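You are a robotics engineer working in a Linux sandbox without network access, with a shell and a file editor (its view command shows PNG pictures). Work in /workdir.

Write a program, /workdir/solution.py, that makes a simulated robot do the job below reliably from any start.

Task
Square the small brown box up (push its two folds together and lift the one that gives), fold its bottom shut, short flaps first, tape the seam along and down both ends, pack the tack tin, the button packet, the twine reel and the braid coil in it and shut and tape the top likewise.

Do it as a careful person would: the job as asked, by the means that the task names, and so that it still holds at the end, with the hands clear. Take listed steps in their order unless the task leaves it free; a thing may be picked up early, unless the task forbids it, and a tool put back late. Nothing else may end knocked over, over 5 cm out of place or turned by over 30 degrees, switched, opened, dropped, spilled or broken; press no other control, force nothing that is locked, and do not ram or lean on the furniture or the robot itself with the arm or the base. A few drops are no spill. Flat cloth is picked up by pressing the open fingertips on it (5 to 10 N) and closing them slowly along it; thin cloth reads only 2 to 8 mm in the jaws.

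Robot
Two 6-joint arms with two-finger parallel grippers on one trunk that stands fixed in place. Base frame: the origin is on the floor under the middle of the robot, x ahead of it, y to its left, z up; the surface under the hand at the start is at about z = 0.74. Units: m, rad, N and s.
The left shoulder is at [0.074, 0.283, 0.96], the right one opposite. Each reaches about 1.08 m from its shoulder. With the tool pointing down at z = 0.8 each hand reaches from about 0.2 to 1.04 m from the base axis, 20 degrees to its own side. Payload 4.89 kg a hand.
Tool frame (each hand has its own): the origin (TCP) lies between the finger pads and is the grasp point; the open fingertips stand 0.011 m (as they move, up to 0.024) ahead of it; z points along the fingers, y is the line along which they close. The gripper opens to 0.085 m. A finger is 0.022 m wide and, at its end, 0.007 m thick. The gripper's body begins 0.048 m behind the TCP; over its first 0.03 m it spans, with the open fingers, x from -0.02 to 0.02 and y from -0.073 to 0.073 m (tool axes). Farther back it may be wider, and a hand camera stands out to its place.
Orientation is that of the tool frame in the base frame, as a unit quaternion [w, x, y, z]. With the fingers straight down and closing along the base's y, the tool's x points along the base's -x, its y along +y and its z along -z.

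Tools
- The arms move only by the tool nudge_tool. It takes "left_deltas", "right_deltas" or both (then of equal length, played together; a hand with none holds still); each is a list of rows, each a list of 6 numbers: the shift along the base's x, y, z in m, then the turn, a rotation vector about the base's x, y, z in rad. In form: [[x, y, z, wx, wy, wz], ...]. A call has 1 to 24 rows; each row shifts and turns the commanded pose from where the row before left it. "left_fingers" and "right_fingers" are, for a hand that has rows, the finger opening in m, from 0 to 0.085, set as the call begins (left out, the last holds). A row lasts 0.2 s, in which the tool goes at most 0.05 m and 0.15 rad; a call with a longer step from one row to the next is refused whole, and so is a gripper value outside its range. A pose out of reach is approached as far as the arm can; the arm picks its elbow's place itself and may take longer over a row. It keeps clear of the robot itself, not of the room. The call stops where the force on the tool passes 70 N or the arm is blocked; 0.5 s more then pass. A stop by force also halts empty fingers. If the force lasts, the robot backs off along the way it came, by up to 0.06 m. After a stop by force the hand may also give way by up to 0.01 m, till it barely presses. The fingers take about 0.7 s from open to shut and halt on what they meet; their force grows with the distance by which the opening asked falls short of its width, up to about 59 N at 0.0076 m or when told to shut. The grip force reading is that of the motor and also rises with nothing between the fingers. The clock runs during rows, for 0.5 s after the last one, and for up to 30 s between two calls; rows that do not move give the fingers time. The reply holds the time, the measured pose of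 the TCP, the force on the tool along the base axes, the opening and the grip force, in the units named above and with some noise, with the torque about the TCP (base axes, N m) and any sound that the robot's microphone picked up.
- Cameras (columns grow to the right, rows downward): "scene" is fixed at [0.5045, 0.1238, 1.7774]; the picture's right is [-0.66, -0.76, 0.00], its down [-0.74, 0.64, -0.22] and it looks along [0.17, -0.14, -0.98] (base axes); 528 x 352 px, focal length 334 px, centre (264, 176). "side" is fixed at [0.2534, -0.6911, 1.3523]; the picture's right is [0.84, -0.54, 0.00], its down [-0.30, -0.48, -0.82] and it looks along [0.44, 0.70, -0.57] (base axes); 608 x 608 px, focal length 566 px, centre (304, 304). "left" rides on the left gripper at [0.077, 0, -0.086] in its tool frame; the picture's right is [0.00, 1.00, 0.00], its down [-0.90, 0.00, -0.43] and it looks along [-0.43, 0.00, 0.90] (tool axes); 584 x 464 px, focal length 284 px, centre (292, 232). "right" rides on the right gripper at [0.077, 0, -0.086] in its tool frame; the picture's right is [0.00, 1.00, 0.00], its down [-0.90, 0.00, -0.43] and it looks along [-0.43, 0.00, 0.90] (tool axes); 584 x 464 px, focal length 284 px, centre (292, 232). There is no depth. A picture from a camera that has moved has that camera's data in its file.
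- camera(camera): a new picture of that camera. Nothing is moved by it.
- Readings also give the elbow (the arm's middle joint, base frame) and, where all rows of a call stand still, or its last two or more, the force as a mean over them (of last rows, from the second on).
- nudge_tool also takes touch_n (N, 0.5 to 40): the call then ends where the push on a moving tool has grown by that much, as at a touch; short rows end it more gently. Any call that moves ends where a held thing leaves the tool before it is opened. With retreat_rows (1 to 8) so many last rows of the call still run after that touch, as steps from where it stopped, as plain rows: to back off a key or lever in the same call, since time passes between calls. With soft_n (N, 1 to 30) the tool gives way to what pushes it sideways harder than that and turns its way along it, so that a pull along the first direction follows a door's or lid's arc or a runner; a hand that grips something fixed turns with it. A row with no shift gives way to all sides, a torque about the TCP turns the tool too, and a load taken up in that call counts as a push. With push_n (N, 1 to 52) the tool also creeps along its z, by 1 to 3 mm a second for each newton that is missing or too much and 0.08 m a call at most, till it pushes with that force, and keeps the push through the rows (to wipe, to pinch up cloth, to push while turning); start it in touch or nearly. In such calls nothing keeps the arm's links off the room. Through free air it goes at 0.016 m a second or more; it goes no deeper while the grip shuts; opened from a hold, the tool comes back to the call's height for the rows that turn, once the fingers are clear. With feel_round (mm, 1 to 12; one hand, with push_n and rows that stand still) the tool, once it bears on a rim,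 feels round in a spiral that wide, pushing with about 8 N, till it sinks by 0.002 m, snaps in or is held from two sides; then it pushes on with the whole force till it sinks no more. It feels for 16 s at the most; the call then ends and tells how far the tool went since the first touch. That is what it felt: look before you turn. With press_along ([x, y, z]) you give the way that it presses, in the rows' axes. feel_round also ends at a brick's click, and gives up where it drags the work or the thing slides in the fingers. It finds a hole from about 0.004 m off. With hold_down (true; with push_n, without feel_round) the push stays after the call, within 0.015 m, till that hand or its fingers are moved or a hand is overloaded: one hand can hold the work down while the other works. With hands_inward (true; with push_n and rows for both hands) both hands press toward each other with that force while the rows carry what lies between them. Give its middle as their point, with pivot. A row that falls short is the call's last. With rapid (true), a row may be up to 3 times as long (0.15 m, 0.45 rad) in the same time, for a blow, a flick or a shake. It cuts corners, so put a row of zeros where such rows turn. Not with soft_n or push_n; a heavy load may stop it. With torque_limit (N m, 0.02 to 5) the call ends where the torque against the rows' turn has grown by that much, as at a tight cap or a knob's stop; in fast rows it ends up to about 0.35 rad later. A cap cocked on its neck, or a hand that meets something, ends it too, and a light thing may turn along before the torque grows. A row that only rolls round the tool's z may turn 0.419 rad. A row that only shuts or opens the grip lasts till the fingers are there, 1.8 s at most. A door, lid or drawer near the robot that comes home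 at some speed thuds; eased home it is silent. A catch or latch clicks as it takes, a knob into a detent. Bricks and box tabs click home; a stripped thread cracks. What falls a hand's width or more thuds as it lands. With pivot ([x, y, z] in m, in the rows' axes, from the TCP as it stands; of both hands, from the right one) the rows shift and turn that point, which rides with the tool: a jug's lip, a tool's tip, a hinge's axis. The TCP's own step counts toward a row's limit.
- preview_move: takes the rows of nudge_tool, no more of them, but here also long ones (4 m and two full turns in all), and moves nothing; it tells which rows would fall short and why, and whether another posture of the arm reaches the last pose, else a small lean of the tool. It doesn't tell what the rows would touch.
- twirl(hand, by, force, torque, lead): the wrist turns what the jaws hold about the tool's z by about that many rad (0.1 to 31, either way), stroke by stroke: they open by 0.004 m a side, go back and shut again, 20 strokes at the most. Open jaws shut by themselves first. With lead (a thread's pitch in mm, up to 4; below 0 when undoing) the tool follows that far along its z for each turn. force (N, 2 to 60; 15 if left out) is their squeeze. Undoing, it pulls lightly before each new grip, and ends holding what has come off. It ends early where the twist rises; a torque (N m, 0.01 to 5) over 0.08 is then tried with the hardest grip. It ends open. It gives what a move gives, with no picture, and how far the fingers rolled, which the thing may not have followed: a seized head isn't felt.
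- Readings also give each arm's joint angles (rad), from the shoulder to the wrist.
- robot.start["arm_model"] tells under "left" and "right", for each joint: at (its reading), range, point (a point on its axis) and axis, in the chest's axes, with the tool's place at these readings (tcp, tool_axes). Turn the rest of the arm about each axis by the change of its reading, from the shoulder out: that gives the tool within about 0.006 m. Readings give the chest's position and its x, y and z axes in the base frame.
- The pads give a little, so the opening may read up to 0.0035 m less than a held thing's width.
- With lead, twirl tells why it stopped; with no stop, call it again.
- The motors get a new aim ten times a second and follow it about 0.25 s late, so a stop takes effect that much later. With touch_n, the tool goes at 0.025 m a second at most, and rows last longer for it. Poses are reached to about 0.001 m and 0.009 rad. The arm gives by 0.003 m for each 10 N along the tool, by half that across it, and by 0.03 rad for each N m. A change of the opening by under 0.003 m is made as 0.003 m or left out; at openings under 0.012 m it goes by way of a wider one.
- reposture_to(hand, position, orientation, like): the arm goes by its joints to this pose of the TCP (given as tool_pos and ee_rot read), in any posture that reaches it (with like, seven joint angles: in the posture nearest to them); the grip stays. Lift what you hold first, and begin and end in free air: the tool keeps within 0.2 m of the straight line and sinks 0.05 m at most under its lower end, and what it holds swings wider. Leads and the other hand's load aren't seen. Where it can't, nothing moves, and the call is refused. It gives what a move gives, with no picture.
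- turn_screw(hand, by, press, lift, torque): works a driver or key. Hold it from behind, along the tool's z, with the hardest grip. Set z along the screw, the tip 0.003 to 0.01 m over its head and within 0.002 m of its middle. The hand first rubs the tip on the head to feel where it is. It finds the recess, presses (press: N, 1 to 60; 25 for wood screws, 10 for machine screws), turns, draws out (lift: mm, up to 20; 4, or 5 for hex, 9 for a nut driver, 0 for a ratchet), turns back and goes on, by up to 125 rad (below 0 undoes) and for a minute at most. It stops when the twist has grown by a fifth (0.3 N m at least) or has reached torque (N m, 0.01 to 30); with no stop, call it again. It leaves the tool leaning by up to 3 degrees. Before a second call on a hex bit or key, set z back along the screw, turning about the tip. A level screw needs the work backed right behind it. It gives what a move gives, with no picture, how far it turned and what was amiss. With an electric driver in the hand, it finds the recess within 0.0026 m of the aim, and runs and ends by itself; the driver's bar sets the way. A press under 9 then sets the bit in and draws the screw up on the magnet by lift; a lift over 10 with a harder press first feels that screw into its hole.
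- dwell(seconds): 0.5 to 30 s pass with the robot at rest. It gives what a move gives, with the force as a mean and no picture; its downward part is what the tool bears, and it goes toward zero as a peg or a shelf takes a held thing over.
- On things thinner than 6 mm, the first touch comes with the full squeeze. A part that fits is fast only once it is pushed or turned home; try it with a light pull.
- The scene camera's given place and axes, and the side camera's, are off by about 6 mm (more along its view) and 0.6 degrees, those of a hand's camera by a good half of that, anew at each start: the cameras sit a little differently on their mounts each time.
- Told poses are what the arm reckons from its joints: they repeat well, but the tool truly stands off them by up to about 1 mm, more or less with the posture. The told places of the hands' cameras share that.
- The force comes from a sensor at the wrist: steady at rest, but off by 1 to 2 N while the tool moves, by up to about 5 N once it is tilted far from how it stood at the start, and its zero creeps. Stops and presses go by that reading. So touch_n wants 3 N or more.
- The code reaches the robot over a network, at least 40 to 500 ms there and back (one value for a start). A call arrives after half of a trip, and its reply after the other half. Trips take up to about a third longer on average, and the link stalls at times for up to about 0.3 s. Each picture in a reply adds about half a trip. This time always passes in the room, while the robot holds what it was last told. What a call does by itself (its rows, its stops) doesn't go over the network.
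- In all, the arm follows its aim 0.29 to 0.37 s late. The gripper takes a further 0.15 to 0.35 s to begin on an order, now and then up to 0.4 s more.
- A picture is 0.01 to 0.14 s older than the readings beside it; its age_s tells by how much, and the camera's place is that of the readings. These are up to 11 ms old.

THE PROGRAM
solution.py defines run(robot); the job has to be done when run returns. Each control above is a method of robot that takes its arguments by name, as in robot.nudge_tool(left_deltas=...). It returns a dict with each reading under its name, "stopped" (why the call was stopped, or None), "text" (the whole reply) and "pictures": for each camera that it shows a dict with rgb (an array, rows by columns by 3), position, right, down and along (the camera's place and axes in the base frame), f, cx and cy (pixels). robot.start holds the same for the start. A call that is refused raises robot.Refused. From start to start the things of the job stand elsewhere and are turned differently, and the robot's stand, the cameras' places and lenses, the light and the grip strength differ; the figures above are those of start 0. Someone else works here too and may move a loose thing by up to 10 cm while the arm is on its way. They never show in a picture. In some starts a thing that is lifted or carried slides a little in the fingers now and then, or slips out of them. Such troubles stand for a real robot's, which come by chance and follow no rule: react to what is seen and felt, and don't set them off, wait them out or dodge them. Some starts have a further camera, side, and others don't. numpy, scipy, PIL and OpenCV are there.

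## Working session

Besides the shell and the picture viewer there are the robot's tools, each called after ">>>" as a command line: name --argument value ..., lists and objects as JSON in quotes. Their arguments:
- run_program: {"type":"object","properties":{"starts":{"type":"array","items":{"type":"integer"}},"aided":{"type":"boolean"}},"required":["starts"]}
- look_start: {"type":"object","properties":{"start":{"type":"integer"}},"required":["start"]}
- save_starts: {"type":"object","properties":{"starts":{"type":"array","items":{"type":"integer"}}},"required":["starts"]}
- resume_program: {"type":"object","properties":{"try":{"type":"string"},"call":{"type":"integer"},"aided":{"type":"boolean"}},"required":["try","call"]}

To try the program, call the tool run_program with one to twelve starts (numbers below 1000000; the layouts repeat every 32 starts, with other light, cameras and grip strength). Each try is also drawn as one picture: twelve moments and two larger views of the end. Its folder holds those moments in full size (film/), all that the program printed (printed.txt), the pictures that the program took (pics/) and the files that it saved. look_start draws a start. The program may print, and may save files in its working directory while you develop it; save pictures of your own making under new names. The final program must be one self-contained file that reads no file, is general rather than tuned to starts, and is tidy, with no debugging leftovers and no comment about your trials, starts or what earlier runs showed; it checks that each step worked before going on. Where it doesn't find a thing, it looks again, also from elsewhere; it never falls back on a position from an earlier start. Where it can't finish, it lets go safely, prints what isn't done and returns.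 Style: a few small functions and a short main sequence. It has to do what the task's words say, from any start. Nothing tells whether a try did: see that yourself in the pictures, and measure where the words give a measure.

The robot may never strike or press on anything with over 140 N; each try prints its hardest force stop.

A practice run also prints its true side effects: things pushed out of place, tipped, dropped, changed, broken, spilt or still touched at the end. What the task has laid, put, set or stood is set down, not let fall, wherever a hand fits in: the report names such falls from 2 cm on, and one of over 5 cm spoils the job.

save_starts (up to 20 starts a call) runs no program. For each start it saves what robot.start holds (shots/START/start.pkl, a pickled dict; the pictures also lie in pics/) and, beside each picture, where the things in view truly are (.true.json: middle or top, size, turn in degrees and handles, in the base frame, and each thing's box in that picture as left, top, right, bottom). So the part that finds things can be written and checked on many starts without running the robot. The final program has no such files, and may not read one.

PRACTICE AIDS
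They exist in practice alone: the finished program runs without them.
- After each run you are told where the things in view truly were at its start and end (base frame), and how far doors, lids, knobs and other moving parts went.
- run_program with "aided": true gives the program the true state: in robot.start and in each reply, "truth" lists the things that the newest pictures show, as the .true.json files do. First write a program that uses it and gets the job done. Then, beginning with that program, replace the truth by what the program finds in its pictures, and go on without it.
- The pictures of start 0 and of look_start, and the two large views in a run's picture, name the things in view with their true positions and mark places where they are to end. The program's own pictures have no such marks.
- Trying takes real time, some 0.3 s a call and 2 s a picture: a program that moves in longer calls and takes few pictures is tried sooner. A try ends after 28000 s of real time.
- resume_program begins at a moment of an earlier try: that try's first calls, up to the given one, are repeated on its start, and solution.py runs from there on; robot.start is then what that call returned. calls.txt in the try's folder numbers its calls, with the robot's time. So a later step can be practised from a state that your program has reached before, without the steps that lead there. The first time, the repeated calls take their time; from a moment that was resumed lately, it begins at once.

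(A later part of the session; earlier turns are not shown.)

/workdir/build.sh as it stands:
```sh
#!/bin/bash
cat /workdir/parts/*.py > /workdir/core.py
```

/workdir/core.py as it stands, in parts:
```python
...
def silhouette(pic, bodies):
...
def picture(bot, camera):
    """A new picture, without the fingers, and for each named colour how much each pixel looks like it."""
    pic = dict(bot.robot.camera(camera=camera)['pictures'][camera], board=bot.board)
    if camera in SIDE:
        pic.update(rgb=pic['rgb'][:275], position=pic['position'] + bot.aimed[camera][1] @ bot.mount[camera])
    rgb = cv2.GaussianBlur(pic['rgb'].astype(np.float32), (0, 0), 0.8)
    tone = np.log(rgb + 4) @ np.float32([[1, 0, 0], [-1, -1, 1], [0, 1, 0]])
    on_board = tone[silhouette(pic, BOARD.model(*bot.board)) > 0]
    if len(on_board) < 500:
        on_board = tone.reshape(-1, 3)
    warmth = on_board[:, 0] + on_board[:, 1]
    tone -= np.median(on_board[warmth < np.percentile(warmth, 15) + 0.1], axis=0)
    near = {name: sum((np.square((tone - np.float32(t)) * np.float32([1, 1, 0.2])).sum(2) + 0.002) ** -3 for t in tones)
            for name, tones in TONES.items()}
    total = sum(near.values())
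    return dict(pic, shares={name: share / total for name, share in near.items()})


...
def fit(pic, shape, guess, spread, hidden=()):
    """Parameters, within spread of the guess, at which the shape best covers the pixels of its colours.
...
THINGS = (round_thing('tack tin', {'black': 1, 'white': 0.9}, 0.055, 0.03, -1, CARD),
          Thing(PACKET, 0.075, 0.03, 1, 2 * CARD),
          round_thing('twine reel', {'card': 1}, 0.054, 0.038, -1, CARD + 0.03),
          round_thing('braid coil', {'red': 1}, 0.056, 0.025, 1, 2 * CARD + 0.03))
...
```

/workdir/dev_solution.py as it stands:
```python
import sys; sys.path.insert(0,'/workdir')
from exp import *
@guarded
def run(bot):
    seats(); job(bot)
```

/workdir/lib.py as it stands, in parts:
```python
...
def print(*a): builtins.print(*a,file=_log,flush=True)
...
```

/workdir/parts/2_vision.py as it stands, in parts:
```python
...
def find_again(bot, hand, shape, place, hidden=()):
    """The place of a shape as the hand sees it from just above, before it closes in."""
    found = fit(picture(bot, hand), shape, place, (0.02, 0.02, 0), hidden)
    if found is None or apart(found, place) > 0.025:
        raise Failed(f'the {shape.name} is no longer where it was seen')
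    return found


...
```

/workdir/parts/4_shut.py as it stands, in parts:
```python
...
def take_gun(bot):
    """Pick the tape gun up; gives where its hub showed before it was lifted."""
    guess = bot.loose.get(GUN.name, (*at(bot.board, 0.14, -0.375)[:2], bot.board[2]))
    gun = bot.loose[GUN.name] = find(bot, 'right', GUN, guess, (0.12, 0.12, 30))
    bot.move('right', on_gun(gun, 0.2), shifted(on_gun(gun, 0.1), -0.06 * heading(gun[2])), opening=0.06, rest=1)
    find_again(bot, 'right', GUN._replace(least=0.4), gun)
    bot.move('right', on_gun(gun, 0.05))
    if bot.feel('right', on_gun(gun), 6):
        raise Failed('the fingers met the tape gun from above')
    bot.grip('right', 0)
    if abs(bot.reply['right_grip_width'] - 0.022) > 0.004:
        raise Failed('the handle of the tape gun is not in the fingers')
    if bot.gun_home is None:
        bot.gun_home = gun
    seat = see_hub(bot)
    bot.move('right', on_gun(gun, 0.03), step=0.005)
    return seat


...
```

>>> run_program --starts '[98,100,103,105]'

```text
start 98: the program ran to its end; ended at 1233 s after 461 calls; force stops 0; side effects: none; picture: runs/050_start98/film.png
truly, at the start (base frame, m): small brown box middle [0.775, -0.16, 0.748], turned -90.0 degrees; tack tin middle [0.792, -0.002, 0.761], turned -32.0 degrees; small brown box inside top [0.733, -0.16, 0.819], turned -90.0 degrees; button packet middle [0.738, 0.109, 0.761], turned -95.0 degrees; twine reel middle [0.908, -0.011, 0.765], turned 175.0 degrees; braid coil middle [0.923, 0.127, 0.758], turned 75.0 degrees; small brown box back bottom flap middle [0.691, -0.3, 0.757], turned to 0.0 degrees (shut 90.0, open 0.0); small brown box right bottom flap middle [0.695, -0.33, 0.75], turned to -0.0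 degrees (shut 90.0, open 0.0); small brown box front bottom flap middle [0.691, -0.16, 0.748], turned to 0.0 degrees (shut 90.0, open 0.0); small brown box left bottom flap middle [0.695, -0.13, 0.754], turned to 0.0 degrees (shut 90.0, open 0.0); small brown box back wall middle [0.775, -0.3, 0.757], turned to 178.0 degrees (shut 90.0, open 0.0); small brown box right wall middle [0.775, -0.33, 0.75], turned to 2.0 degrees (shut 90.0, open 0.0); packing board middle [0.78, -0.23, 0.743], turned -90.0 degrees; small brown box left wall middle [0.775, -0.13, 0.754], turned to 2.0 degrees (shut 90.0, open 0.0); small brown box back top flap middle [0.859, -0.3, 0.757], turned to 0.0 degrees (shut 90.0, open 0.0); small brown box right top flap middle [0.855, -0.33, 0.75], turned to -0.0 degrees (shut 90.0, open 0.0)
truly, at the end (base frame, m): small brown box middle [0.661, -0.275, 0.796], turned 151.0 degrees; tack tin middle [0.677, -0.242, 0.764], turned -96.0 degrees; small brown box inside top [0.696, -0.212, 0.754], turned 151.0 degrees; button packet middle [0.716, -0.171, 0.768], turned 151.0 degrees; twine reel middle [0.682, -0.237, 0.798], turned 142.0 degrees; braid coil middle [0.714, -0.181, 0.796], turned -150.0 degrees; small brown box front top flap middle [0.679, -0.243, 0.844], turned to 90.3 degrees (shut 90.0, open 0.0); small brown box right top flap middle [0.638, -0.178, 0.84], turned to 90.0 degrees (shut 90.0, open 0.0); small brown box left top flap middle [0.753, -0.244, 0.84], turned to 90.0 degrees (shut 90.0, open 0.0); small brown box back top flap middle [0.712, -0.179, 0.844], turned to 90.3 degrees (shut 90.0, open 0.0); small brown box right wall middle [0.606, -0.161, 0.796], turned to 88.9 degrees (shut 90.0, open 0.0); yellow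 air stapler magazine slide middle [0.665, 0.668, 0.762], slid to 0.0 (shut 0.0, open 0.11); small brown box front bottom flap middle [0.679, -0.243, 0.748], turned to 90.0 degrees (shut 90.0, open 0.0); small brown box left wall middle [0.784, -0.261, 0.796], turned to 88.9 degrees (shut 90.0, open 0.0)
truly, parts that move: small brown box back bottom flap turns from 90 (shut) to 0 (open) degrees: 0 at the start, -1.9 to 90.4 on the way, 90 at the end; small brown box right bottom flap turns from 90 (shut) to 0 (open) degrees: -0 at the start, -0 to 146 on the way, 89.7 at the end; small brown box front bottom flap turns from 90 (shut) to 0 (open) degrees: 0 at the start, 0 to 90.3 on the way, 90 at the end; small brown box left bottom flap turns from 90 (shut) to 0 (open) degrees: 0 at the start, 0 to 147.5 on the way, 89.7 at the end; small brown box back wall turns from 90 (shut) to 0 (open) degrees: 178 at the start, 45 to 178 on the way, 91.1 at the end; small brown box right wall turns from 90 (shut) to 0 (open) degrees: 2 at the start, 2 to 135 on the way, 88.9 at the end; small brown box left wall turns from 90 (shut) to 0 (open) degrees: 2 at the start, 2 to 135 on the way, 88.9 at the end; small brown box back top flap turns from 90 (shut) to 0 (open) degrees: 0 at the start, -116.2 to 90.4 on the way, 90.3 at the end
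Trouble: the tape gun has slid in the fingers
Trouble: it slipped out of the fingers
Trouble: the tape gun has slid in the fingers

start 100: the program ran to its end; ended at 1535 s after 560 calls; force stops 0; side effects: none; picture: runs/050_start100/film.png
truly, at the start (base frame, m): small brown box middle [0.875, -0.21, 0.748], turned -90.0 degrees; tack tin middle [0.742, -0.05, 0.761], turned -102.0 degrees; small brown box inside top [0.833, -0.21, 0.819], turned -90.0 degrees; button packet middle [0.824, 0.056, 0.761], turned 145.0 degrees; twine reel middle [1.009, -0.025, 0.765], turned -42.0 degrees; braid coil middle [1.039, 0.092, 0.758], turned 128.0 degrees; small brown box back bottom flap middle [0.791, -0.35, 0.757], turned to 0.0 degrees (shut 90.0, open 0.0); small brown box right bottom flap middle [0.795, -0.38, 0.75], turned to -0.0 degrees (shut 90.0, open 0.0); small brown box front bottom flap middle [0.791, -0.21, 0.748], turned to 0.0 degrees (shut 90.0, open 0.0); small brown box back wall middle [0.875, -0.35, 0.757], turned to 178.0 degrees (shut 90.0, open 0.0); small brown box left bottom flap middle [0.795, -0.18, 0.754], turned to 0.0 degrees (shut 90.0, open 0.0); small brown box right wall middle [0.875, -0.38, 0.75], turned to 2.0 degrees (shut 90.0, open 0.0); packing board middle [0.88, -0.28, 0.743], turned -90.0 degrees; small brown box left wall middle [0.875, -0.18, 0.754], turned to 2.0 degrees (shut 90.0, open 0.0); small brown box back top flap middle [0.959, -0.35, 0.757], turned to 0.0 degrees (shut 90.0, open 0.0); small brown box right top flap middle [0.955, -0.38, 0.75], turned to -0.0 degrees (shut 90.0, open 0.0)
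truly, at the end (base frame, m): small brown box middle [0.766, -0.296, 0.796], turned 149.0 degrees; small brown box inside top [0.803, -0.234, 0.754], turned 149.0 degrees; button packet middle [0.817, -0.209, 0.768], turned -31.0 degrees; twine reel middle [0.786, -0.261, 0.798], turned -82.0 degrees; braid coil middle [0.815, -0.208, 0.796], turned -98.0 degrees; small brown box front top flap middle [0.785, -0.265, 0.844], turned to 90.3 degrees (shut 90.0, open 0.0); small brown box right top flap middle [0.745, -0.198, 0.84], turned to 90.0 degrees (shut 90.0, open 0.0); yellow air stapler hose coupler middle [0.656, 0.682, 0.762], turned -82.0 degrees
truly, parts that move: small brown box back bottom flap turns from 90 (shut) to 0 (open) degrees: 0 at the start, -2.1 to 90.4 on the way, 90 at the end; small brown box right bottom flap turns from 90 (shut) to 0 (open) degrees: -0 at the start, -0 to 146.9 on the way, 89.7 at the end; small brown box front bottom flap turns from 90 (shut) to 0 (open) degrees: 0 at the start, 0 to 90.4 on the way, 90 at the end; small brown box back wall turns from 90 (shut) to 0 (open) degrees: 178 at the start, 45 to 178 on the way, 91.6 at the end; small brown box left bottom flap turns from 90 (shut) to 0 (open) degrees: 0 at the start, 0 to 148.1 on the way, 89.7 at the end; small brown box right wall turns from 90 (shut) to 0 (open) degrees: 2 at the start, 2 to 135 on the way, 88.4 at the end; small brown box left wall turns from 90 (shut) to 0 (open) degrees: 2 at the start, 2 to 135 on the way, 88.4 at the end; small brown box back top flap turns from 90 (shut) to 0 (open) degrees: 0 at the start, -88.1 to 90.4 on the way, 90.3 at the end
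Trouble: the twine reel is no longer where it was seen
Trouble: the twine reel is not in the fingers
Trouble: the twine reel is no longer where it was seen
Trouble: the twine reel is no longer where it was seen
Trouble: the twine reel is no longer where it was seen
Trouble: the twine reel is no longer where it was seen
Trouble: the twine reel is no longer where it was seen
Trouble: the tape gun has slid in the fingers
Trouble: the tape gun has slid in the fingers

start 103: the program ran to its end; ended at 901 s after 337 calls; force stops 0; side effects: none; picture: runs/050_start103/film.png
truly, at the start (base frame, m): tack tin middle [0.759, 0.015, 0.761], turned 4.0 degrees; small brown box inside top [0.833, -0.16, 0.819], turned -90.0 degrees; button packet middle [0.774, 0.158, 0.761], turned -127.0 degrees; twine reel middle [1.032, 0.103, 0.765], turned -42.0 degrees; braid coil middle [0.954, 0.219, 0.757], turned 102.0 degrees; small brown box back bottom flap middle [0.791, -0.3, 0.757], turned to 0.0 degrees (shut 90.0, open 0.0); small brown box right bottom flap middle [0.795, -0.33, 0.75], turned to -0.0 degrees (shut 90.0, open 0.0); small brown box front bottom flap middle [0.791, -0.16, 0.748], turned to 0.0 degrees (shut 90.0, open 0.0); small brown box left bottom flap middle [0.795, -0.13, 0.754], turned to 0.0 degrees (shut 90.0, open 0.0); yellow air stapler hose coupler middle [0.656, 0.732, 0.762], turned -82.0 degrees; small brown box back wall middle [0.875, -0.3, 0.757], turned to 178.0 degrees (shut 90.0, open 0.0); small brown box right wall middle [0.875, -0.33, 0.75], turned to 2.0 degrees (shut 90.0, open 0.0); packing board middle [0.88, -0.23, 0.743], turned -90.0 degrees; small brown box left wall middle [0.875, -0.13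, 0.754], turned to 2.0 degrees (shut 90.0, open 0.0)
truly, at the end (base frame, m): small brown box middle [0.753, -0.344, 0.796], turned 151.0 degrees; tack tin middle [0.764, -0.31, 0.766], turned -23.0 degrees; small brown box inside top [0.788, -0.281, 0.754], turned 151.0 degrees; button packet middle [0.801, -0.248, 0.768], turned -30.0 degrees; twine reel middle [1.032, 0.103, 0.765], turned -42.0 degrees; braid coil middle [0.954, 0.219, 0.757], turned 102.0 degrees; small brown box front top flap middle [0.739, -0.369, 0.865], turned to -53.4 degrees (shut 90.0, open 0.0); small brown box right top flap middle [0.698, -0.231, 0.876], turned to 0.0 degrees (shut 90.0, open 0.0); small brown box right wall middle [0.698, -0.231, 0.796], turned to 88.8 degrees (shut 90.0, open 0.0); small brown box left top flap middle [0.876, -0.33, 0.876], turned to -0.5 degrees (shut 90.0, open 0.0)
truly, parts that move: small brown box back bottom flap turns from 90 (shut) to 0 (open) degrees: 0 at the start, -2.1 to 90.4 on the way, 90.2 at the end; small brown box right bottom flap turns from 90 (shut) to 0 (open) degrees: -0 at the start, -0 to 147.8 on the way, 89.9 at the end; small brown box front bottom flap turns from 90 (shut) to 0 (open) degrees: 0 at the start, 0 to 90.4 on the way, 90.2 at the end; small brown box left bottom flap turns from 90 (shut) to 0 (open) degrees: 0 at the start, 0 to 145.1 on the way, 89.9 at the end; small brown box back wall turns from 90 (shut) to 0 (open) degrees: 178 at the start, 45 to 178 on the way, 91.2 at the end; small brown box right wall turns from 90 (shut) to 0 (open) degrees: 2 at the start, 2 to 135 on the way, 88.8 at the end; small brown box left wall turns from 90 (shut) to 0 (open) degrees: 2 at the start, 2 to 135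 on the way, 88.8 at the end; small brown box back top flap turns from 90 (shut) to 0 (open) degrees: 0 at the start, -90.7 to 0.7 on the way, -52.2 at the end
Trouble: the twine reel is no longer where it was seen
Trouble: the twine reel is no longer where it was seen
Trouble: the twine reel is no longer where it was seen
Trouble: the twine reel is no longer where it was seen
Trouble: the twine reel is no longer where it was seen
Trouble: the twine reel is no longer where it was seen
Trouble: the twine reel is no longer where it was seen
Trouble: the twine reel is no longer where it was seen
Not done: pack the twine reel; pack the braid coil; fold the top shut; tape the top

start 105: the program ran to its end; ended at 974 s after 371 calls; force stops 0; side effects: none; picture: runs/050_start105/film.png
truly, at the start (base frame, m): small brown box middle [0.872, -0.232, 0.748], turned -89.0 degrees; tack tin middle [0.834, -0.044, 0.761], turned -169.0 degrees; small brown box inside top [0.83, -0.233, 0.819], turned -89.0 degrees; button packet middle [0.745, 0.077, 0.761], turned -139.0 degrees; twine reel middle [0.952, -0.021, 0.765], turned 7.0 degrees; braid coil middle [0.975, 0.119, 0.758], turned 53.0 degrees; small brown box back bottom flap middle [0.791, -0.373, 0.757], turned to 0.0 degrees (shut 90.0, open 0.0); small brown box right bottom flap middle [0.795, -0.403, 0.75], turned to -0.0 degrees (shut 90.0, open 0.0); small brown box front bottom flap middle [0.788, -0.233, 0.748], turned to 0.0 degrees (shut 90.0, open 0.0); small brown box left bottom flap middle [0.792, -0.203, 0.754], turned to 0.0 degrees (shut 90.0, open 0.0); small brown box back wall middle [0.875, -0.372, 0.757], turned to 178.0 degrees (shut 90.0, open 0.0);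 small brown box right wall middle [0.875, -0.402, 0.75], turned to 2.0 degrees (shut 90.0, open 0.0); packing board middle [0.878, -0.302, 0.743], turned -89.0 degrees
truly, at the end (base frame, m): small brown box middle [0.764, -0.312, 0.796], turned 148.0 degrees; tack tin middle [0.787, -0.273, 0.764], turned 178.0 degrees; small brown box inside top [0.802, -0.251, 0.754], turned 148.0 degrees; button packet middle [0.822, -0.217, 0.768], turned -32.0 degrees; twine reel middle [0.786, -0.277, 0.798], turned -35.0 degrees; braid coil middle [0.82, -0.219, 0.796], turned -176.0 degrees; small brown box front top flap middle [0.783, -0.281, 0.844], turned to 90.3 degrees (shut 90.0, open 0.0); small brown box right top flap middle [0.745, -0.214, 0.84], turned to 90.0 degrees (shut 90.0, open 0.0); small brown box right wall middle [0.715, -0.196, 0.796], turned to 88.9 degrees (shut 90.0, open 0.0); yellow air stapler hose coupler middle [0.656, 0.682, 0.762], turned -82.0 degrees
truly, parts that move: small brown box back bottom flap turns from 90 (shut) to 0 (open) degrees: 0 at the start, -2.1 to 90.4 on the way, 90 at the end; small brown box right bottom flap turns from 90 (shut) to 0 (open) degrees: -0 at the start, -0 to 144.9 on the way, 89.7 at the end; small brown box front bottom flap turns from 90 (shut) to 0 (open) degrees: 0 at the start, 0 to 90.3 on the way, 90 at the end; small brown box left bottom flap turns from 90 (shut) to 0 (open) degrees: 0 at the start, 0 to 146.5 on the way, 89.7 at the end; small brown box back wall turns from 90 (shut) to 0 (open) degrees: 178 at the start, 45 to 178 on the way, 91.1 at the end; small brown box right wall turns from 90 (shut) to 0 (open) degrees: 2 at the start, 2 to 135 on the way, 88.9 at the end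; small brown box left wall turns from 90 (shut) to 0 (open) degrees: 2 at the start, 2 to 135 on the way, 88.9 at the end; small brown box back top flap turns from 90 (shut) to 0 (open) degrees: 0 at the start, -89.4 to 90.3 on the way, 90.3 at the end
```

```bash
cd /workdir; ls runs/050_start103; ls runs/050_start103/pics | tail -30; tail -40 runs/050_start103/calls.txt | cut -c1-160
```

```text
calls.txt
film
film.png
pics
printed.txt
solution.py
315_right.json
315_right.png
317_right.json
317_right.png
322_left.json
322_left.png
330_right.json
330_right.png
332_right.json
332_right.png
337_left.json
337_left.png
345_right.json
345_right.png
347_right.json
347_right.png
351_left.json
351_left.png
360_right.json
360_right.png
362_right.json
362_right.png
366_left.json
366_left.png
374_right.json
374_right.png
376_right.json
376_right.png
381_left.json
381_left.png
298 809.8 s nudge_tool
299 810.1 s camera
300 814.4 s nudge_tool
301 820.2 s nudge_tool
302 821.3 s nudge_tool
303 821.5 s camera
304 823.8 s nudge_tool
305 825.7 s nudge_tool
306 828.5 s nudge_tool
307 833.4 s nudge_tool
308 834.5 s nudge_tool
309 835.8 s nudge_tool
310 838.0 s nudge_tool
311 838.2 s camera
312 842.4 s nudge_tool
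313 842.7 s camera
314 847.1 s nudge_tool
315 852.8 s nudge_tool
316 854.0 s nudge_tool
317 854.2 s camera
318 856.6 s nudge_tool
319 858.5 s nudge_tool
320 861.3 s nudge_tool
321 866.2 s nudge_tool
322 867.4 s nudge_tool
323 868.5 s nudge_tool
324 870.7 s nudge_tool
325 871.0 s camera
326 875.3 s nudge_tool
327 875.5 s camera
328 879.8 s nudge_tool
329 885.6 s nudge_tool
330 886.7 s nudge_tool
331 887.0 s camera
332 889.2 s nudge_tool
333 891.2 s nudge_tool
334 893.9 s nudge_tool
335 898.9 s nudge_tool
336 900.0 s nudge_tool
337 901.1 s nudge_tool
```

```bash
cd /workdir; python3 - <<'E'
import cv2,numpy as np,glob
f=sorted(glob.glob('runs/050_start100/pics/*left.png')); print(f)
ims=[cv2.imread(x) for x in ['runs/050_start103/pics/376_right.png','runs/050_start103/pics/381_left.png']+f[-4:-2]]
cv2.imwrite('v/a.png',np.vstack([np.hstack(ims[:2]),np.hstack(ims[2:])]))
E
cat runs/050_start103/pics/381_left.json
```

```text
['runs/050_start100/pics/000_left.png', 'runs/050_start100/pics/016_left.png', 'runs/050_start100/pics/243_left.png', 'runs/050_start100/pics/277_left.png', 'runs/050_start100/pics/291_left.png', 'runs/050_start100/pics/314_left.png', 'runs/050_start100/pics/328_left.png', 'runs/050_start100/pics/343_left.png', 'runs/050_start100/pics/358_left.png', 'runs/050_start100/pics/373_left.png', 'runs/050_start100/pics/387_left.png', 'runs/050_start100/pics/420_left.png']
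{"position": [1.0199, 0.107, 1.0034], "right": [-0.5022, -0.8648, -0.0057], "down": [-0.8616, 0.5008, -0.0829], "along": [0.0746, -0.0368, -0.9966], "f": 283.5, "cx": 292.0, "cy": 232.0, "age_s": 0.019}
```

View /workdir/v/a.png

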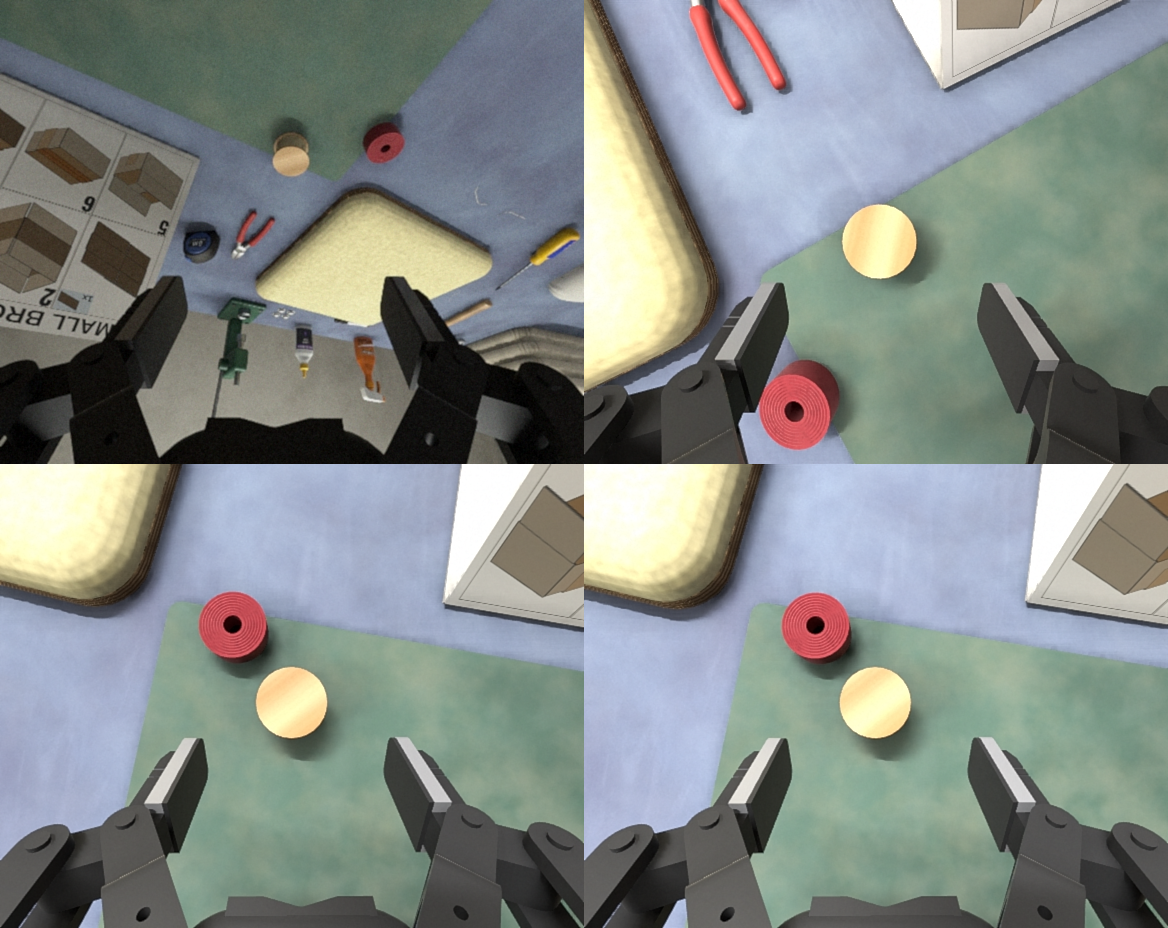

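```bash
cd /workdir; cat bench3.py; cat bench.py; cat > raw.py <<'E'
"""pictures of unaided runs as core pictures"""
import json,cv2,numpy as np,cls,core
def load(f,board):
    j=json.load(open(f[:-4]+'.json')); pic={k:np.array(v) if isinstance(v,list) else v for k,v in j.items()}
    pic['rgb']=cv2.imread(f)[:275,:,::-1] if 'scene' not in f else cv2.imread(f)[:,:,::-1]
    b=cls.B(); b.robot=cls.R(pic); b.board=np.array(board,float)
    return core.picture(b,'scene')
def show(pics):
    out=[]
    for pic in pics:
        c=sum(pic['shares'][k][...,None]*np.float32(v) for k,v in cls.COL.items()); out.append(np.hstack([pic['rgb'][:,:,::-1],c.astype(np.uint8)]))
    cv2.imwrite('v/a.png',np.vstack(out))
def q(pic,shape,p,hidden=()):
    like=cv2.morphologyEx(sum(pic['shares'][c]*k for c,k in shape.colours.items()),cv2.MORPH_CLOSE,np.ones((5,5)))*(1-core.silhouette(pic,hidden))
    m=core.silhouette(pic,shape.model(*p)); ar=cv2.dilate(m,np.ones((13,13)))-m
    return like[m>0].mean()-like[ar>0].mean()
E
python3 - <<'E'
import raw,numpy as np
from core import *
P=[raw.load('runs/050_start103/pics/381_left.png',(0.88,-0.23,0)),raw.load('runs/050_start100/pics/358_left.png',(0.88,-0.28,0)),raw.load('runs/050_start100/pics/243_left.png',(0.88,-0.28,0))]
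raw.show(P)
for pic,g in zip(P,[(1.032,0.103,0),(1.009,-0.025,0),(1.009,-0.025,0)]):
  for col in ({'card':1},{'card':1,'yellow':0.7},{'card':1,'yellow':0.8,'white':0.7}):
    sh=THINGS[2].shape._replace(colours=col,least=-1); p=fit(pic,sh,np.array(g),(0.02,0.02,0)); print(col,p.round(4),raw.q(pic,sh,p))
E
```

```text
"""refit saved item pictures; prints those that are off or weak"""
import sys,glob,cls,core,pickle,numpy as np
from core import *
np.set_printoptions(precision=3,suppress=True,linewidth=200)
SH={t.shape.name:t.shape for t in THINGS}; R={}
def quality(pic,shape,p,hidden):
    like=cv2.morphologyEx(sum(pic['shares'][c]*k for c,k in shape.colours.items()),cv2.MORPH_CLOSE,np.ones((5,5)))*(1-silhouette(pic,hidden))
    m=silhouette(pic,shape.model(*p)); ar=cv2.dilate(m,np.ones((13,13)))-m
    return like[m>0].mean()-like[ar>0].mean() if m.sum() else 0
seen=set()
for f in sorted(sum([glob.glob('runs/%s*/fit*.pkl'%a) for a in sys.argv[1:]],[])):
    raw=pickle.load(open(f,'rb'))
    if raw[1] not in SH or not raw[6]: continue
    key=(f[:18],raw[1],tuple(np.round(raw[0]['position'],2)))
    if key in seen: continue
    seen.add(key)
    pic,name,guess,spread,hidden,p,t,box=cls.reload(f)
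    hidden=list(hidden)+placed(SURROUNDINGS,*pic['board'])
    a=fit(pic,SH[name]._replace(least=-1),guess,spread,hidden); q=quality(pic,SH[name],a,hidden); e=1000*(a[:2]-t['centre'][:2])
    R.setdefault(name,[]).append((q,np.hypot(*e)))
    if q<0.55 or np.hypot(*e)>6: print(f[5:],name,'q=%.2f'%q,e.round(),spread[0])
if 'shots' in sys.argv:
  import json
  for i in range(32):
    st=pickle.load(open('shots/%d/start.pkl'%i,'rb')); T={}
    for f in glob.glob('shots/%d/pics/*.true.json'%i):
        d=json.load(open(f)); T.update({x['name']:x for x in (d if isinstance(d,list) else d.get('things',d))})
    b=cls.B(); b.robot=cls.R(st['pictures']['scene']); b.board=np.array([.8,-.2,0]); b.board=fit(picture(b,'scene'),BOARD,b.board,(.16,.28,0))
    if b.board is None: print(i,'no board'); continue
    for cam in('left','right'):
        b.robot=cls.R(dict(st['pictures'][cam],rgb=st['pictures'][cam]['rgb'][:275])); pic=picture(b,'scene')
        for name,sh in SH.items():
            if name not in T: continue
            t=T[name]; m=silhouette(pic,sh.model(*t['centre'][:2],t['yaw']))
            if m.sum()<300 or m[[0,-1]].sum()+m[:,[0,-1]].sum()>0: continue
            hidden=placed(SURROUNDINGS,*b.board)+[SH[n].model(*T[n]['centre'][:2],T[n]['yaw'])[0] for n in ['button packet'] if n!=name and n in T]+[lying_bodies(Lying((*T['small brown box inside']['top'][:2],0)))[0]+(0.04,0,0)]
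            a=fit(pic,sh._replace(least=-1),b.board+(0,.3,0),(.26,.26,2*sh.step[2]),hidden); q=quality(pic,sh,a,hidden); e=1000*(a[:2]-t['centre'][:2])
            R.setdefault('S '+name,[]).append((q,np.hypot(*e)))
            if q<0.55 or np.hypot(*e)>9: print(i,cam,name,'q=%.2f'%q,e.round())
for k,v in R.items(): v=np.array(v); print(k,len(v),'q min %.2f med %.2f  err med %.1f max %.1f'%(v[:,0].min(),np.median(v[:,0]),np.median(v[:,1]),v[:,1].max()))
"""re-fit saved pictures: python3 bench.py name glob..."""
import sys,glob,time,pickle,numpy as np,cv2,core,cls
from core import *
np.set_printoptions(precision=3,suppress=True,linewidth=200)
def boxshape(box):
    bodies, free = (standing_bodies, 'long') if isinstance(box, Box) else (lying_bodies, 'angle')
    flat = free == 'angle' and box.angle < 10
    return Shape('box', lambda x,y,yaw,a: bodies(box._replace(place=np.array([x,y,yaw]),**{free:a})), {'card': 1}, (0.03, 0.03, 10, 0 if flat or (free=="long" and box.long==0) else 12), 0.62)
if __name__=='__main__':
  for f in sys.argv[1:]:
    pic,name,guess,spread,hidden,p,t,box=cls.reload(f)
    if name!='box' or not isinstance(box,Box): continue
    sh=boxshape(box)._replace(least=-1); tr=np.array([*t['top'][:2],t['yaw']+90])
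    t0=time.time(); a=fit(pic,sh,guess,spread); t1=time.time()-t0
    b=fit(pic,sh,np.r_[tr,guess[3]],np.zeros(4))
    e=lambda q:np.round(np.r_[(q[:2]-tr[:2])*1000,q[2]-tr[2],q[3]],1)
    print(f[5:],e(p),e(a),e(b),'%.1fs'%t1)
{'card': 1} [0.992 0.153 0.   ] nan
{'card': 1, 'yellow': 0.7} [1.0276 0.0999 0.    ] 0.4942228
{'card': 1, 'yellow': 0.8, 'white': 0.7} [1.0283 0.0996 0.    ] 0.5006881
{'card': 1} [0.949  0.0119 0.    ] 0.35636526
{'card': 1, 'yellow': 0.7} [0.9834 0.03   0.    ] 0.72412384
{'card': 1, 'yellow': 0.8, 'white': 0.7} [0.9834 0.03   0.    ] 0.7522595
{'card': 1} [ 1.0096 -0.0225  0.    ] 0.69255674
{'card': 1, 'yellow': 0.7} [ 1.0096 -0.0225  0.    ] 0.79427344
{'card': 1, 'yellow': 0.8, 'white': 0.7} [ 1.0096 -0.0225  0.    ] 0.81696606/workdir/raw.py:16: RuntimeWarning: Mean of empty slice.
  return like[m>0].mean()-like[ar>0].mean()
numpy/_core/_methods.py:144: RuntimeWarning: invalid value encountered in divide
  ret = ret.dtype.type(ret / rcount)
```

View /workdir/v/a.png

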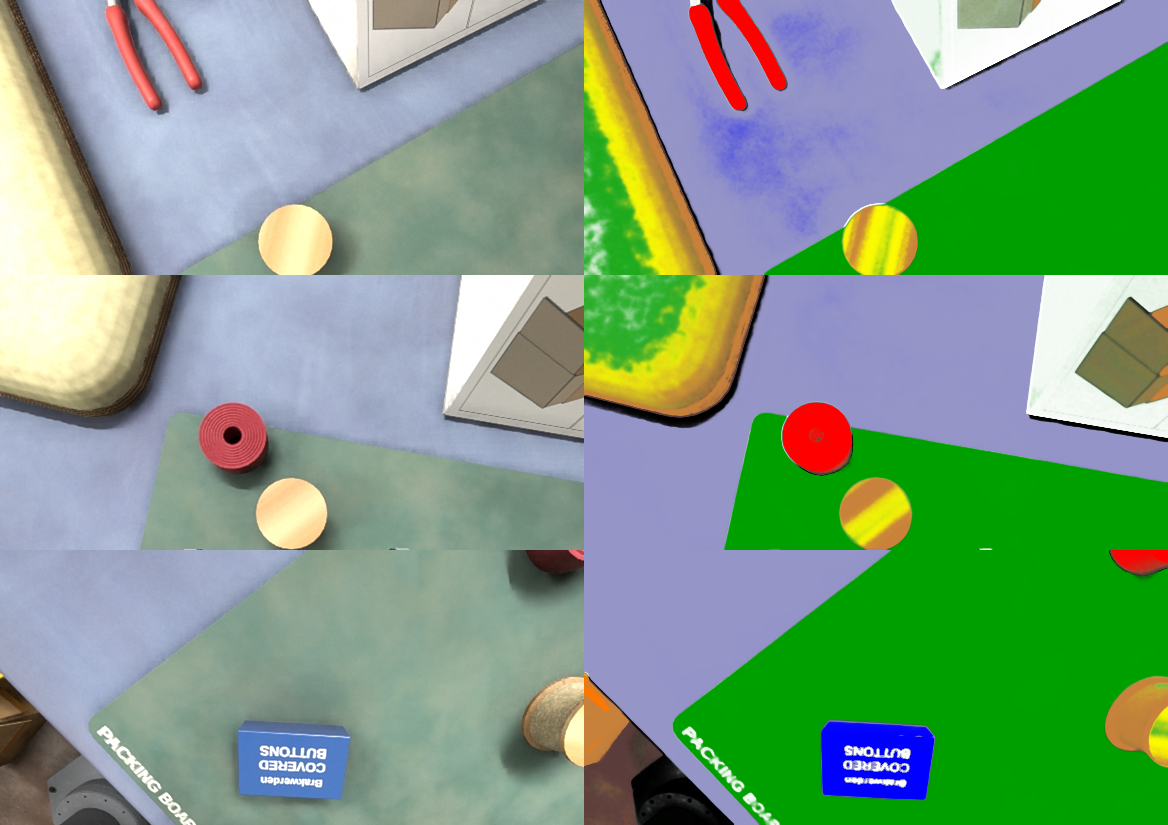

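```bash
cd /workdir; python3 - <<'E'
p='parts/2_vision.py'
import os
for p in ['parts/1_base.py','parts/2_vision.py']:
    s=open(p).read()
    old="""    tone = np.log(rgb + 4) @ np.float32([[1, 0, 0], [-1, -1, 1], [0, 1, 0]])
"""
    new="""    tone = np.log(rgb + 4) @ np.float32([[1, 0, 0], [-1, -1, 1], [0, 1, 0]])
    clipped = rgb[..., 0] > 248  # overexposed: there the lack of blue tells how much red is lost
    tone[clipped, 0] = np.maximum(tone[clipped, 0], -tone[clipped, 1])
"""
    if old in s: open(p,'w').write(s.replace(old,new)); print(p)
E
./build.sh; python3 - <<'E'
import raw,numpy as np
from core import *
P=[raw.load('runs/050_start103/pics/381_left.png',(0.88,-0.23,0)),raw.load('runs/050_start100/pics/358_left.png',(0.88,-0.28,0)),raw.load('runs/050_start100/pics/243_left.png',(0.88,-0.28,0))]
raw.show(P)
print(P[0]['rgb'][240,255:335:4].tolist())
for pic,g in zip(P,[(1.032,0.103,0),(.98,0.03,0),(1.009,-0.025,0)]):
  for col in ({'card':1},{'card':1,'yellow':0.7},{'card':1,'yellow':0.8,'white':0.7}):
    sh=THINGS[2].shape._replace(colours=col,least=-1); p=fit(pic,sh,np.array(g),(0.02,0.02,0)); print(col,p.round(4),raw.q(pic,sh,p))
E
```

```text
parts/2_vision.py
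[[126, 144, 127], [255, 246, 187], [255, 235, 165], [255, 224, 156], [255, 219, 149], [255, 219, 149], [255, 226, 155], [254, 231, 161], [255, 244, 176], [255, 250, 183], [255, 255, 189], [255, 255, 193], [253, 254, 194], [255, 255, 190], [255, 248, 178], [254, 234, 163], [255, 225, 153], [255, 226, 153], [255, 216, 143], [255, 220, 161]]
{'card': 1} [1.0276 0.0999 0.    ] 0.72737616
{'card': 1, 'yellow': 0.7} [1.0276 0.0999 0.    ] 0.6961685
{'card': 1, 'yellow': 0.8, 'white': 0.7} [1.0283 0.0996 0.    ] 0.64737856
{'card': 1} [0.9834 0.03   0.    ] 0.8745124
{'card': 1, 'yellow': 0.7} [0.9831 0.03   0.    ] 0.87054294
{'card': 1, 'yellow': 0.8, 'white': 0.7} [0.9834 0.03   0.    ] 0.8519126
{'card': 1} [ 1.0096 -0.0225  0.    ] 0.84879845
{'card': 1, 'yellow': 0.7} [ 1.0096 -0.0225  0.    ] 0.8642022
{'card': 1, 'yellow': 0.8, 'white': 0.7} [ 1.0096 -0.0225  0.    ] 0.8699371
```

View /workdir/v/a.png

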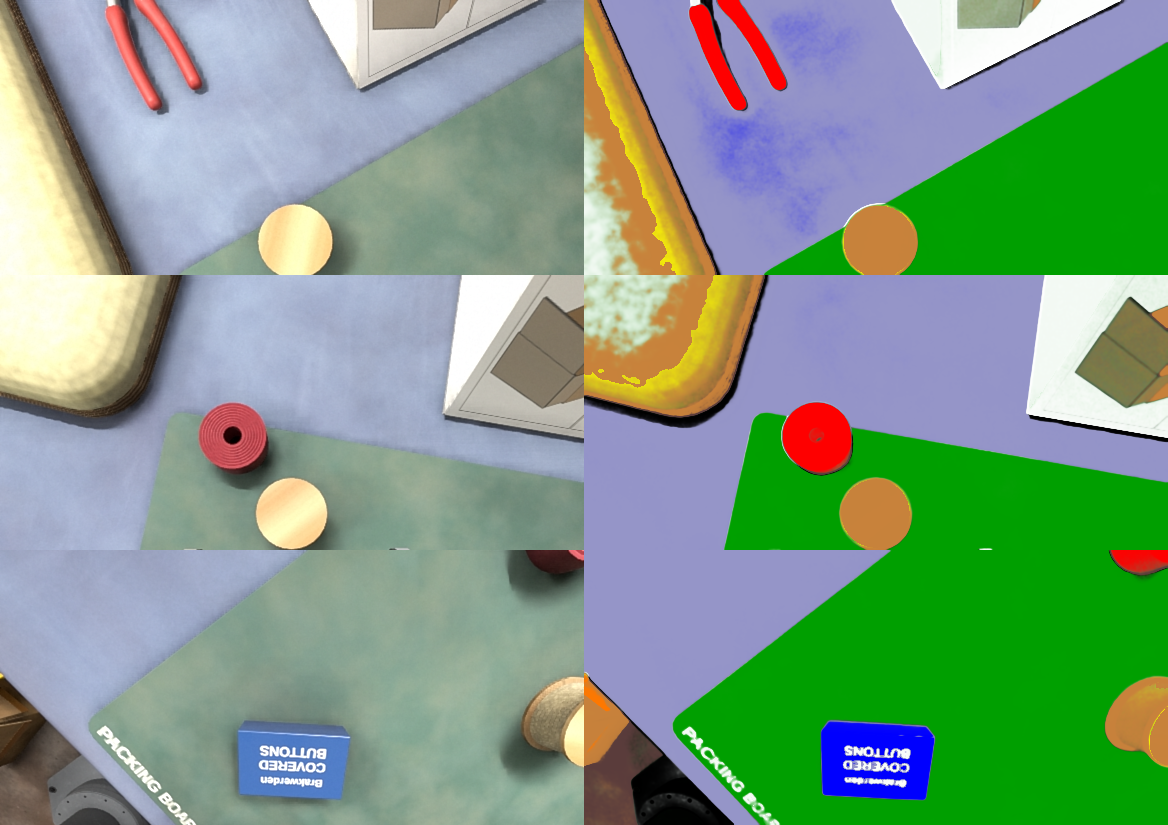

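```bash
cd /workdir; python3 - <<'E'
p='parts/2_vision.py'; s=open(p).read()
s=s.replace("found = fit(picture(bot, hand), shape, place, (0.02, 0.02, 0), hidden)","found = fit(picture(bot, hand), shape._replace(least=0.35), place, (0.02, 0.02, 0), hidden)")
open(p,'w').write(s)
p='parts/4_shut.py'; s=open(p).read()
s=s.replace("GUN._replace(least=0.4)","GUN")
open(p,'w').write(s)
E
./build.sh; nproc; timeout 560 python3 bench3.py 049 shots 2>&1 | tail -40
```

```text
2
049_start1/fit26.pkl twine reel q=0.88 [-5. -3.] 0.26
24 right tack tin q=0.77 [-2. -9.]
29 right tack tin q=0.71 [ 2. 11.]
button packet 27 q min 0.70 med 0.78  err med 1.8 max 4.3
tack tin 20 q min 0.69 med 0.75  err med 2.0 max 5.6
twine reel 28 q min 0.69 med 0.91  err med 1.4 max 6.1
braid coil 33 q min 0.79 med 0.92  err med 2.0 max 5.3
S tack tin 22 q min 0.70 med 0.76  err med 4.6 max 11.7
S button packet 12 q min 0.75 med 0.89  err med 2.8 max 7.8
S braid coil 1 q min 0.97 med 0.97  err med 5.7 max 5.7
```

View /workdir/runs/050_start105/film.png

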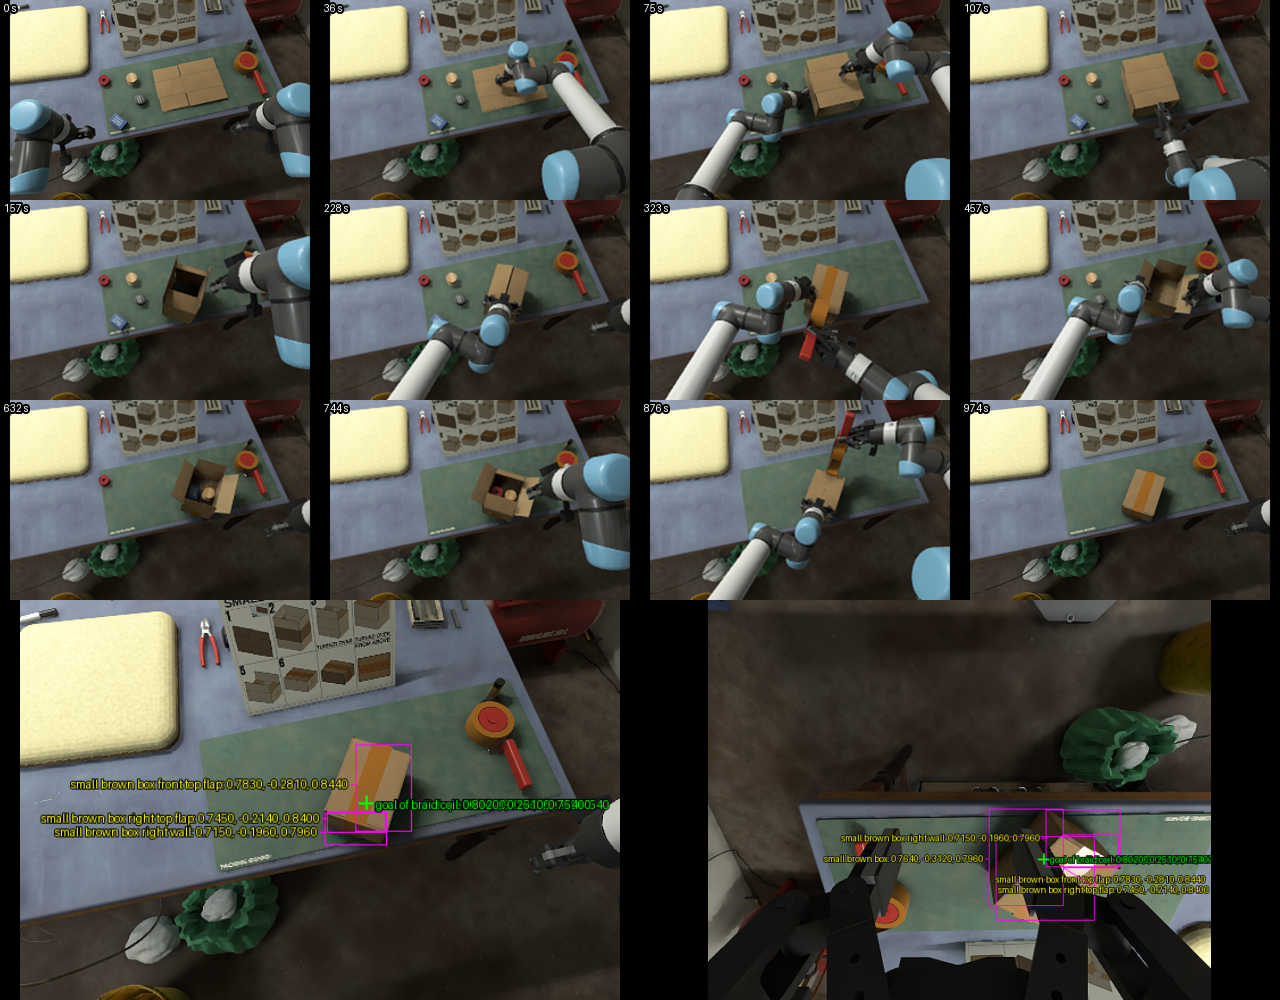

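```bash
cd /workdir; grep -h -B1 "left the tool" runs/04*/log.txt | cut -c1-330 | grep -v '^--' | tail -40
```

```text
100 t305 back_off:1012 |r [.861 -.388 1.124] F[0 2 -4] gun[.878 -.376 1.078]/114/97
101 t307 back_off:1012 |l [.622 -.246 .946] F[0 -1 0] STOP stopped in row 5 (left hand): the held thing left the tool; the commanded pose is now the measured one fb=59 kb=58
142 t436 run_tape:825 |r [.741 -.318 1.11] F[-1 1 -5] gun[.751 -.32 1.061]/152/90
143 t437 run_tape:826 |l [.622 -.248 .954] F[0 -1 0] STOP stopped in row 4 (left hand): the held thing left the tool; the commanded pose is now the measured one
364 t1080 back_off:1012 |r [.873 -.391 1.06] F[-1 1 -4] gun[.884 -.389 1.01]/123/95
365 t1082 back_off:1012 |l [.645 -.244 .878] F[0 -1 0] STOP stopped in row 5 (left hand): the held thing left the tool; the commanded pose is now the measured one kt=57 ft=58
406 t1212 run_tape:825 |r [.757 -.319 1.041] F[-2 1 -3] gun[.768 -.321 .994]/154/89
407 t1214 run_tape:826 |l [.642 -.243 .886] F[0 -1 0] STOP stopped in row 4 (left hand): the held thing left the tool; the commanded pose is now the measured one
426 t1279 lay_gun:769 |r [.73 -.597 1.092] F[-1 2 -4] gun[.755 -.556 1.087]/40/16
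427 t1285 lay_gun:769 |r [.731 -.666 .907] F[-1 0 0] HEARD thud STOP stopped in row 24 (right hand): the held thing left the tool; the commanded pose is now the measured one gun[.773 -.655 .775]/-4/0
18 t38 slide_flat:444 |r [.772 -.163 .768] F[0 5 9] in[.729 -.088 .819]/0/0
19 t39 slide_flat:445 |r [.77 -.165 .795] F[-1 0 0] STOP stopped in row 3 (right hand): the held thing left the tool; the commanded pose is now the measured one
107 t288 run_tape:825 |r [.748 -.232 1.108] F[0 2 -5] gun[.757 -.235 1.061]/151/90
108 t289 run_tape:826 |l [.63 -.163 .953] F[0 0 0] STOP stopped in row 3 (left hand): the held thing left the tool; the commanded pose is now the measured one
344 t894 run_tape:825 |r [.758 -.248 1.038] F[0 1 -5] gun[.768 -.25 .992]/151/90
345 t895 run_tape:826 |l [.643 -.177 .883] F[0 0 -1] STOP stopped in row 3 (left hand): the held thing left the tool; the commanded pose is now the measured one
145 t462 run_tape:825 |r [.854 -.285 1.107] F[0 1 -5]
146 t464 run_tape:826 |l [.736 -.218 .953] F[-1 0 2] STOP stopped in row 3 (left hand): the held thing left the tool; the commanded pose is now the measured one
410 t1237 run_tape:825 |r [.852 -.289 1.039] F[0 -1 -4]
411 t1238 run_tape:826 |l [.741 -.218 .883] F[-1 0 2] STOP stopped in row 3 (left hand): the held thing left the tool; the commanded pose is now the measured one
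99 t284 back_off:1012 |r [.963 -.304 1.13] F[1 -1 -4] gun[.998 -.263 1.089]/75/123
100 t285 back_off:1012 |l [.728 -.165 .947] F[-1 1 0] STOP stopped in row 5 (left hand): the held thing left the tool; the commanded pose is now the measured one kb=58 fb=60
141 t405 run_tape:825 |r [.843 -.234 1.105] F[2 -1 -5] gun[.853 -.237 1.061]/156/89
142 t406 run_tape:826 |l [.727 -.165 .955] F[0 2 0] STOP stopped in row 4 (left hand): the held thing left the tool; the commanded pose is now the measured one
161 t470 lay_gun:769 |r [.837 -.52 1.108] F[-2 -1 -4] gun[.86 -.481 1.103]/38/14
162 t472 lay_gun:769 |r [.839 -.544 1.105] F[-1 -1 1] HEARD thud STOP stopped in row 4 (right hand): the held thing left the tool; the commanded pose is now the measured one gun[.885 -.53 .775]/30/0
108 t299 run_tape:825 |r [.729 -.234 1.107] F[2 -2 -3] gun[.739 -.236 1.063]/151/90
109 t300 run_tape:826 |l [.616 -.165 .954] F[1 1 -1] STOP stopped in row 4 (left hand): the held thing left the tool; the commanded pose is now the measured one
222 t585 take:954 |r [.625 .185 .835] F[0 0 -1] packet[.625 .185 .821]/-20/0
223 t589 put_in:986 |r [.62 .069 .968] F[0 0 0] HEARD thud STOP stopped in row 15 (right hand): the held thing left the tool; the commanded pose is now the measured one packet[.612 .093 .761]/18/0
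302 t767 take:954 |r [.619 .068 .835] F[-1 0 -1] coil[.619 .07 .818]/-103/0
303 t770 put_in:986 |r [.612 -.004 .969] F[0 0 0] HEARD thud STOP stopped in row 14 (right hand): the held thing left the tool; the commanded pose is now the measured one coil[.607 .022 .758]/-68/0
376 t970 back_off:1012 |r [.844 -.315 1.061] F[2 -3 -2] gun[.855 -.312 1.007]/114/98
377 t972 back_off:1012 |l [.611 -.182 .879] F[1 0 -1] STOP stopped in row 5 (left hand): the held thing left the tool; the commanded pose is now the measured one kt=56 ft=60
418 t1092 run_tape:825 |r [.722 -.251 1.038] F[2 -2 -3] gun[.733 -.252 .994]/155/89
419 t1093 run_tape:826 |l [.604 -.183 .887] F[2 0 -1] STOP stopped in row 4 (left hand): the held thing left the tool; the commanded pose is now the measured one
106 t307 run_tape:825 |r [.723 -.234 1.106] F[3 3 -5] gun[.733 -.236 1.061]/154/89
107 t309 run_tape:826 |l [.608 -.161 .952] F[-1 1 0] STOP stopped in row 3 (left hand): the held thing left the tool; the commanded pose is now the measured one
126 t372 lay_gun:769 |r [.684 -.519 1.107] F[2 0 -4] gun[.707 -.48 1.1]/38/14
127 t376 lay_gun:769 |r [.682 -.582 .995] F[2 -1 0] HEARD thud STOP stopped in row 17 (right hand): the held thing left the tool; the commanded pose is now the measured one gun[.723 -.573 .775]/0/0
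```

```bash
cd /workdir; cp dev_solution.py solution.py
```

```text
(no output)
```

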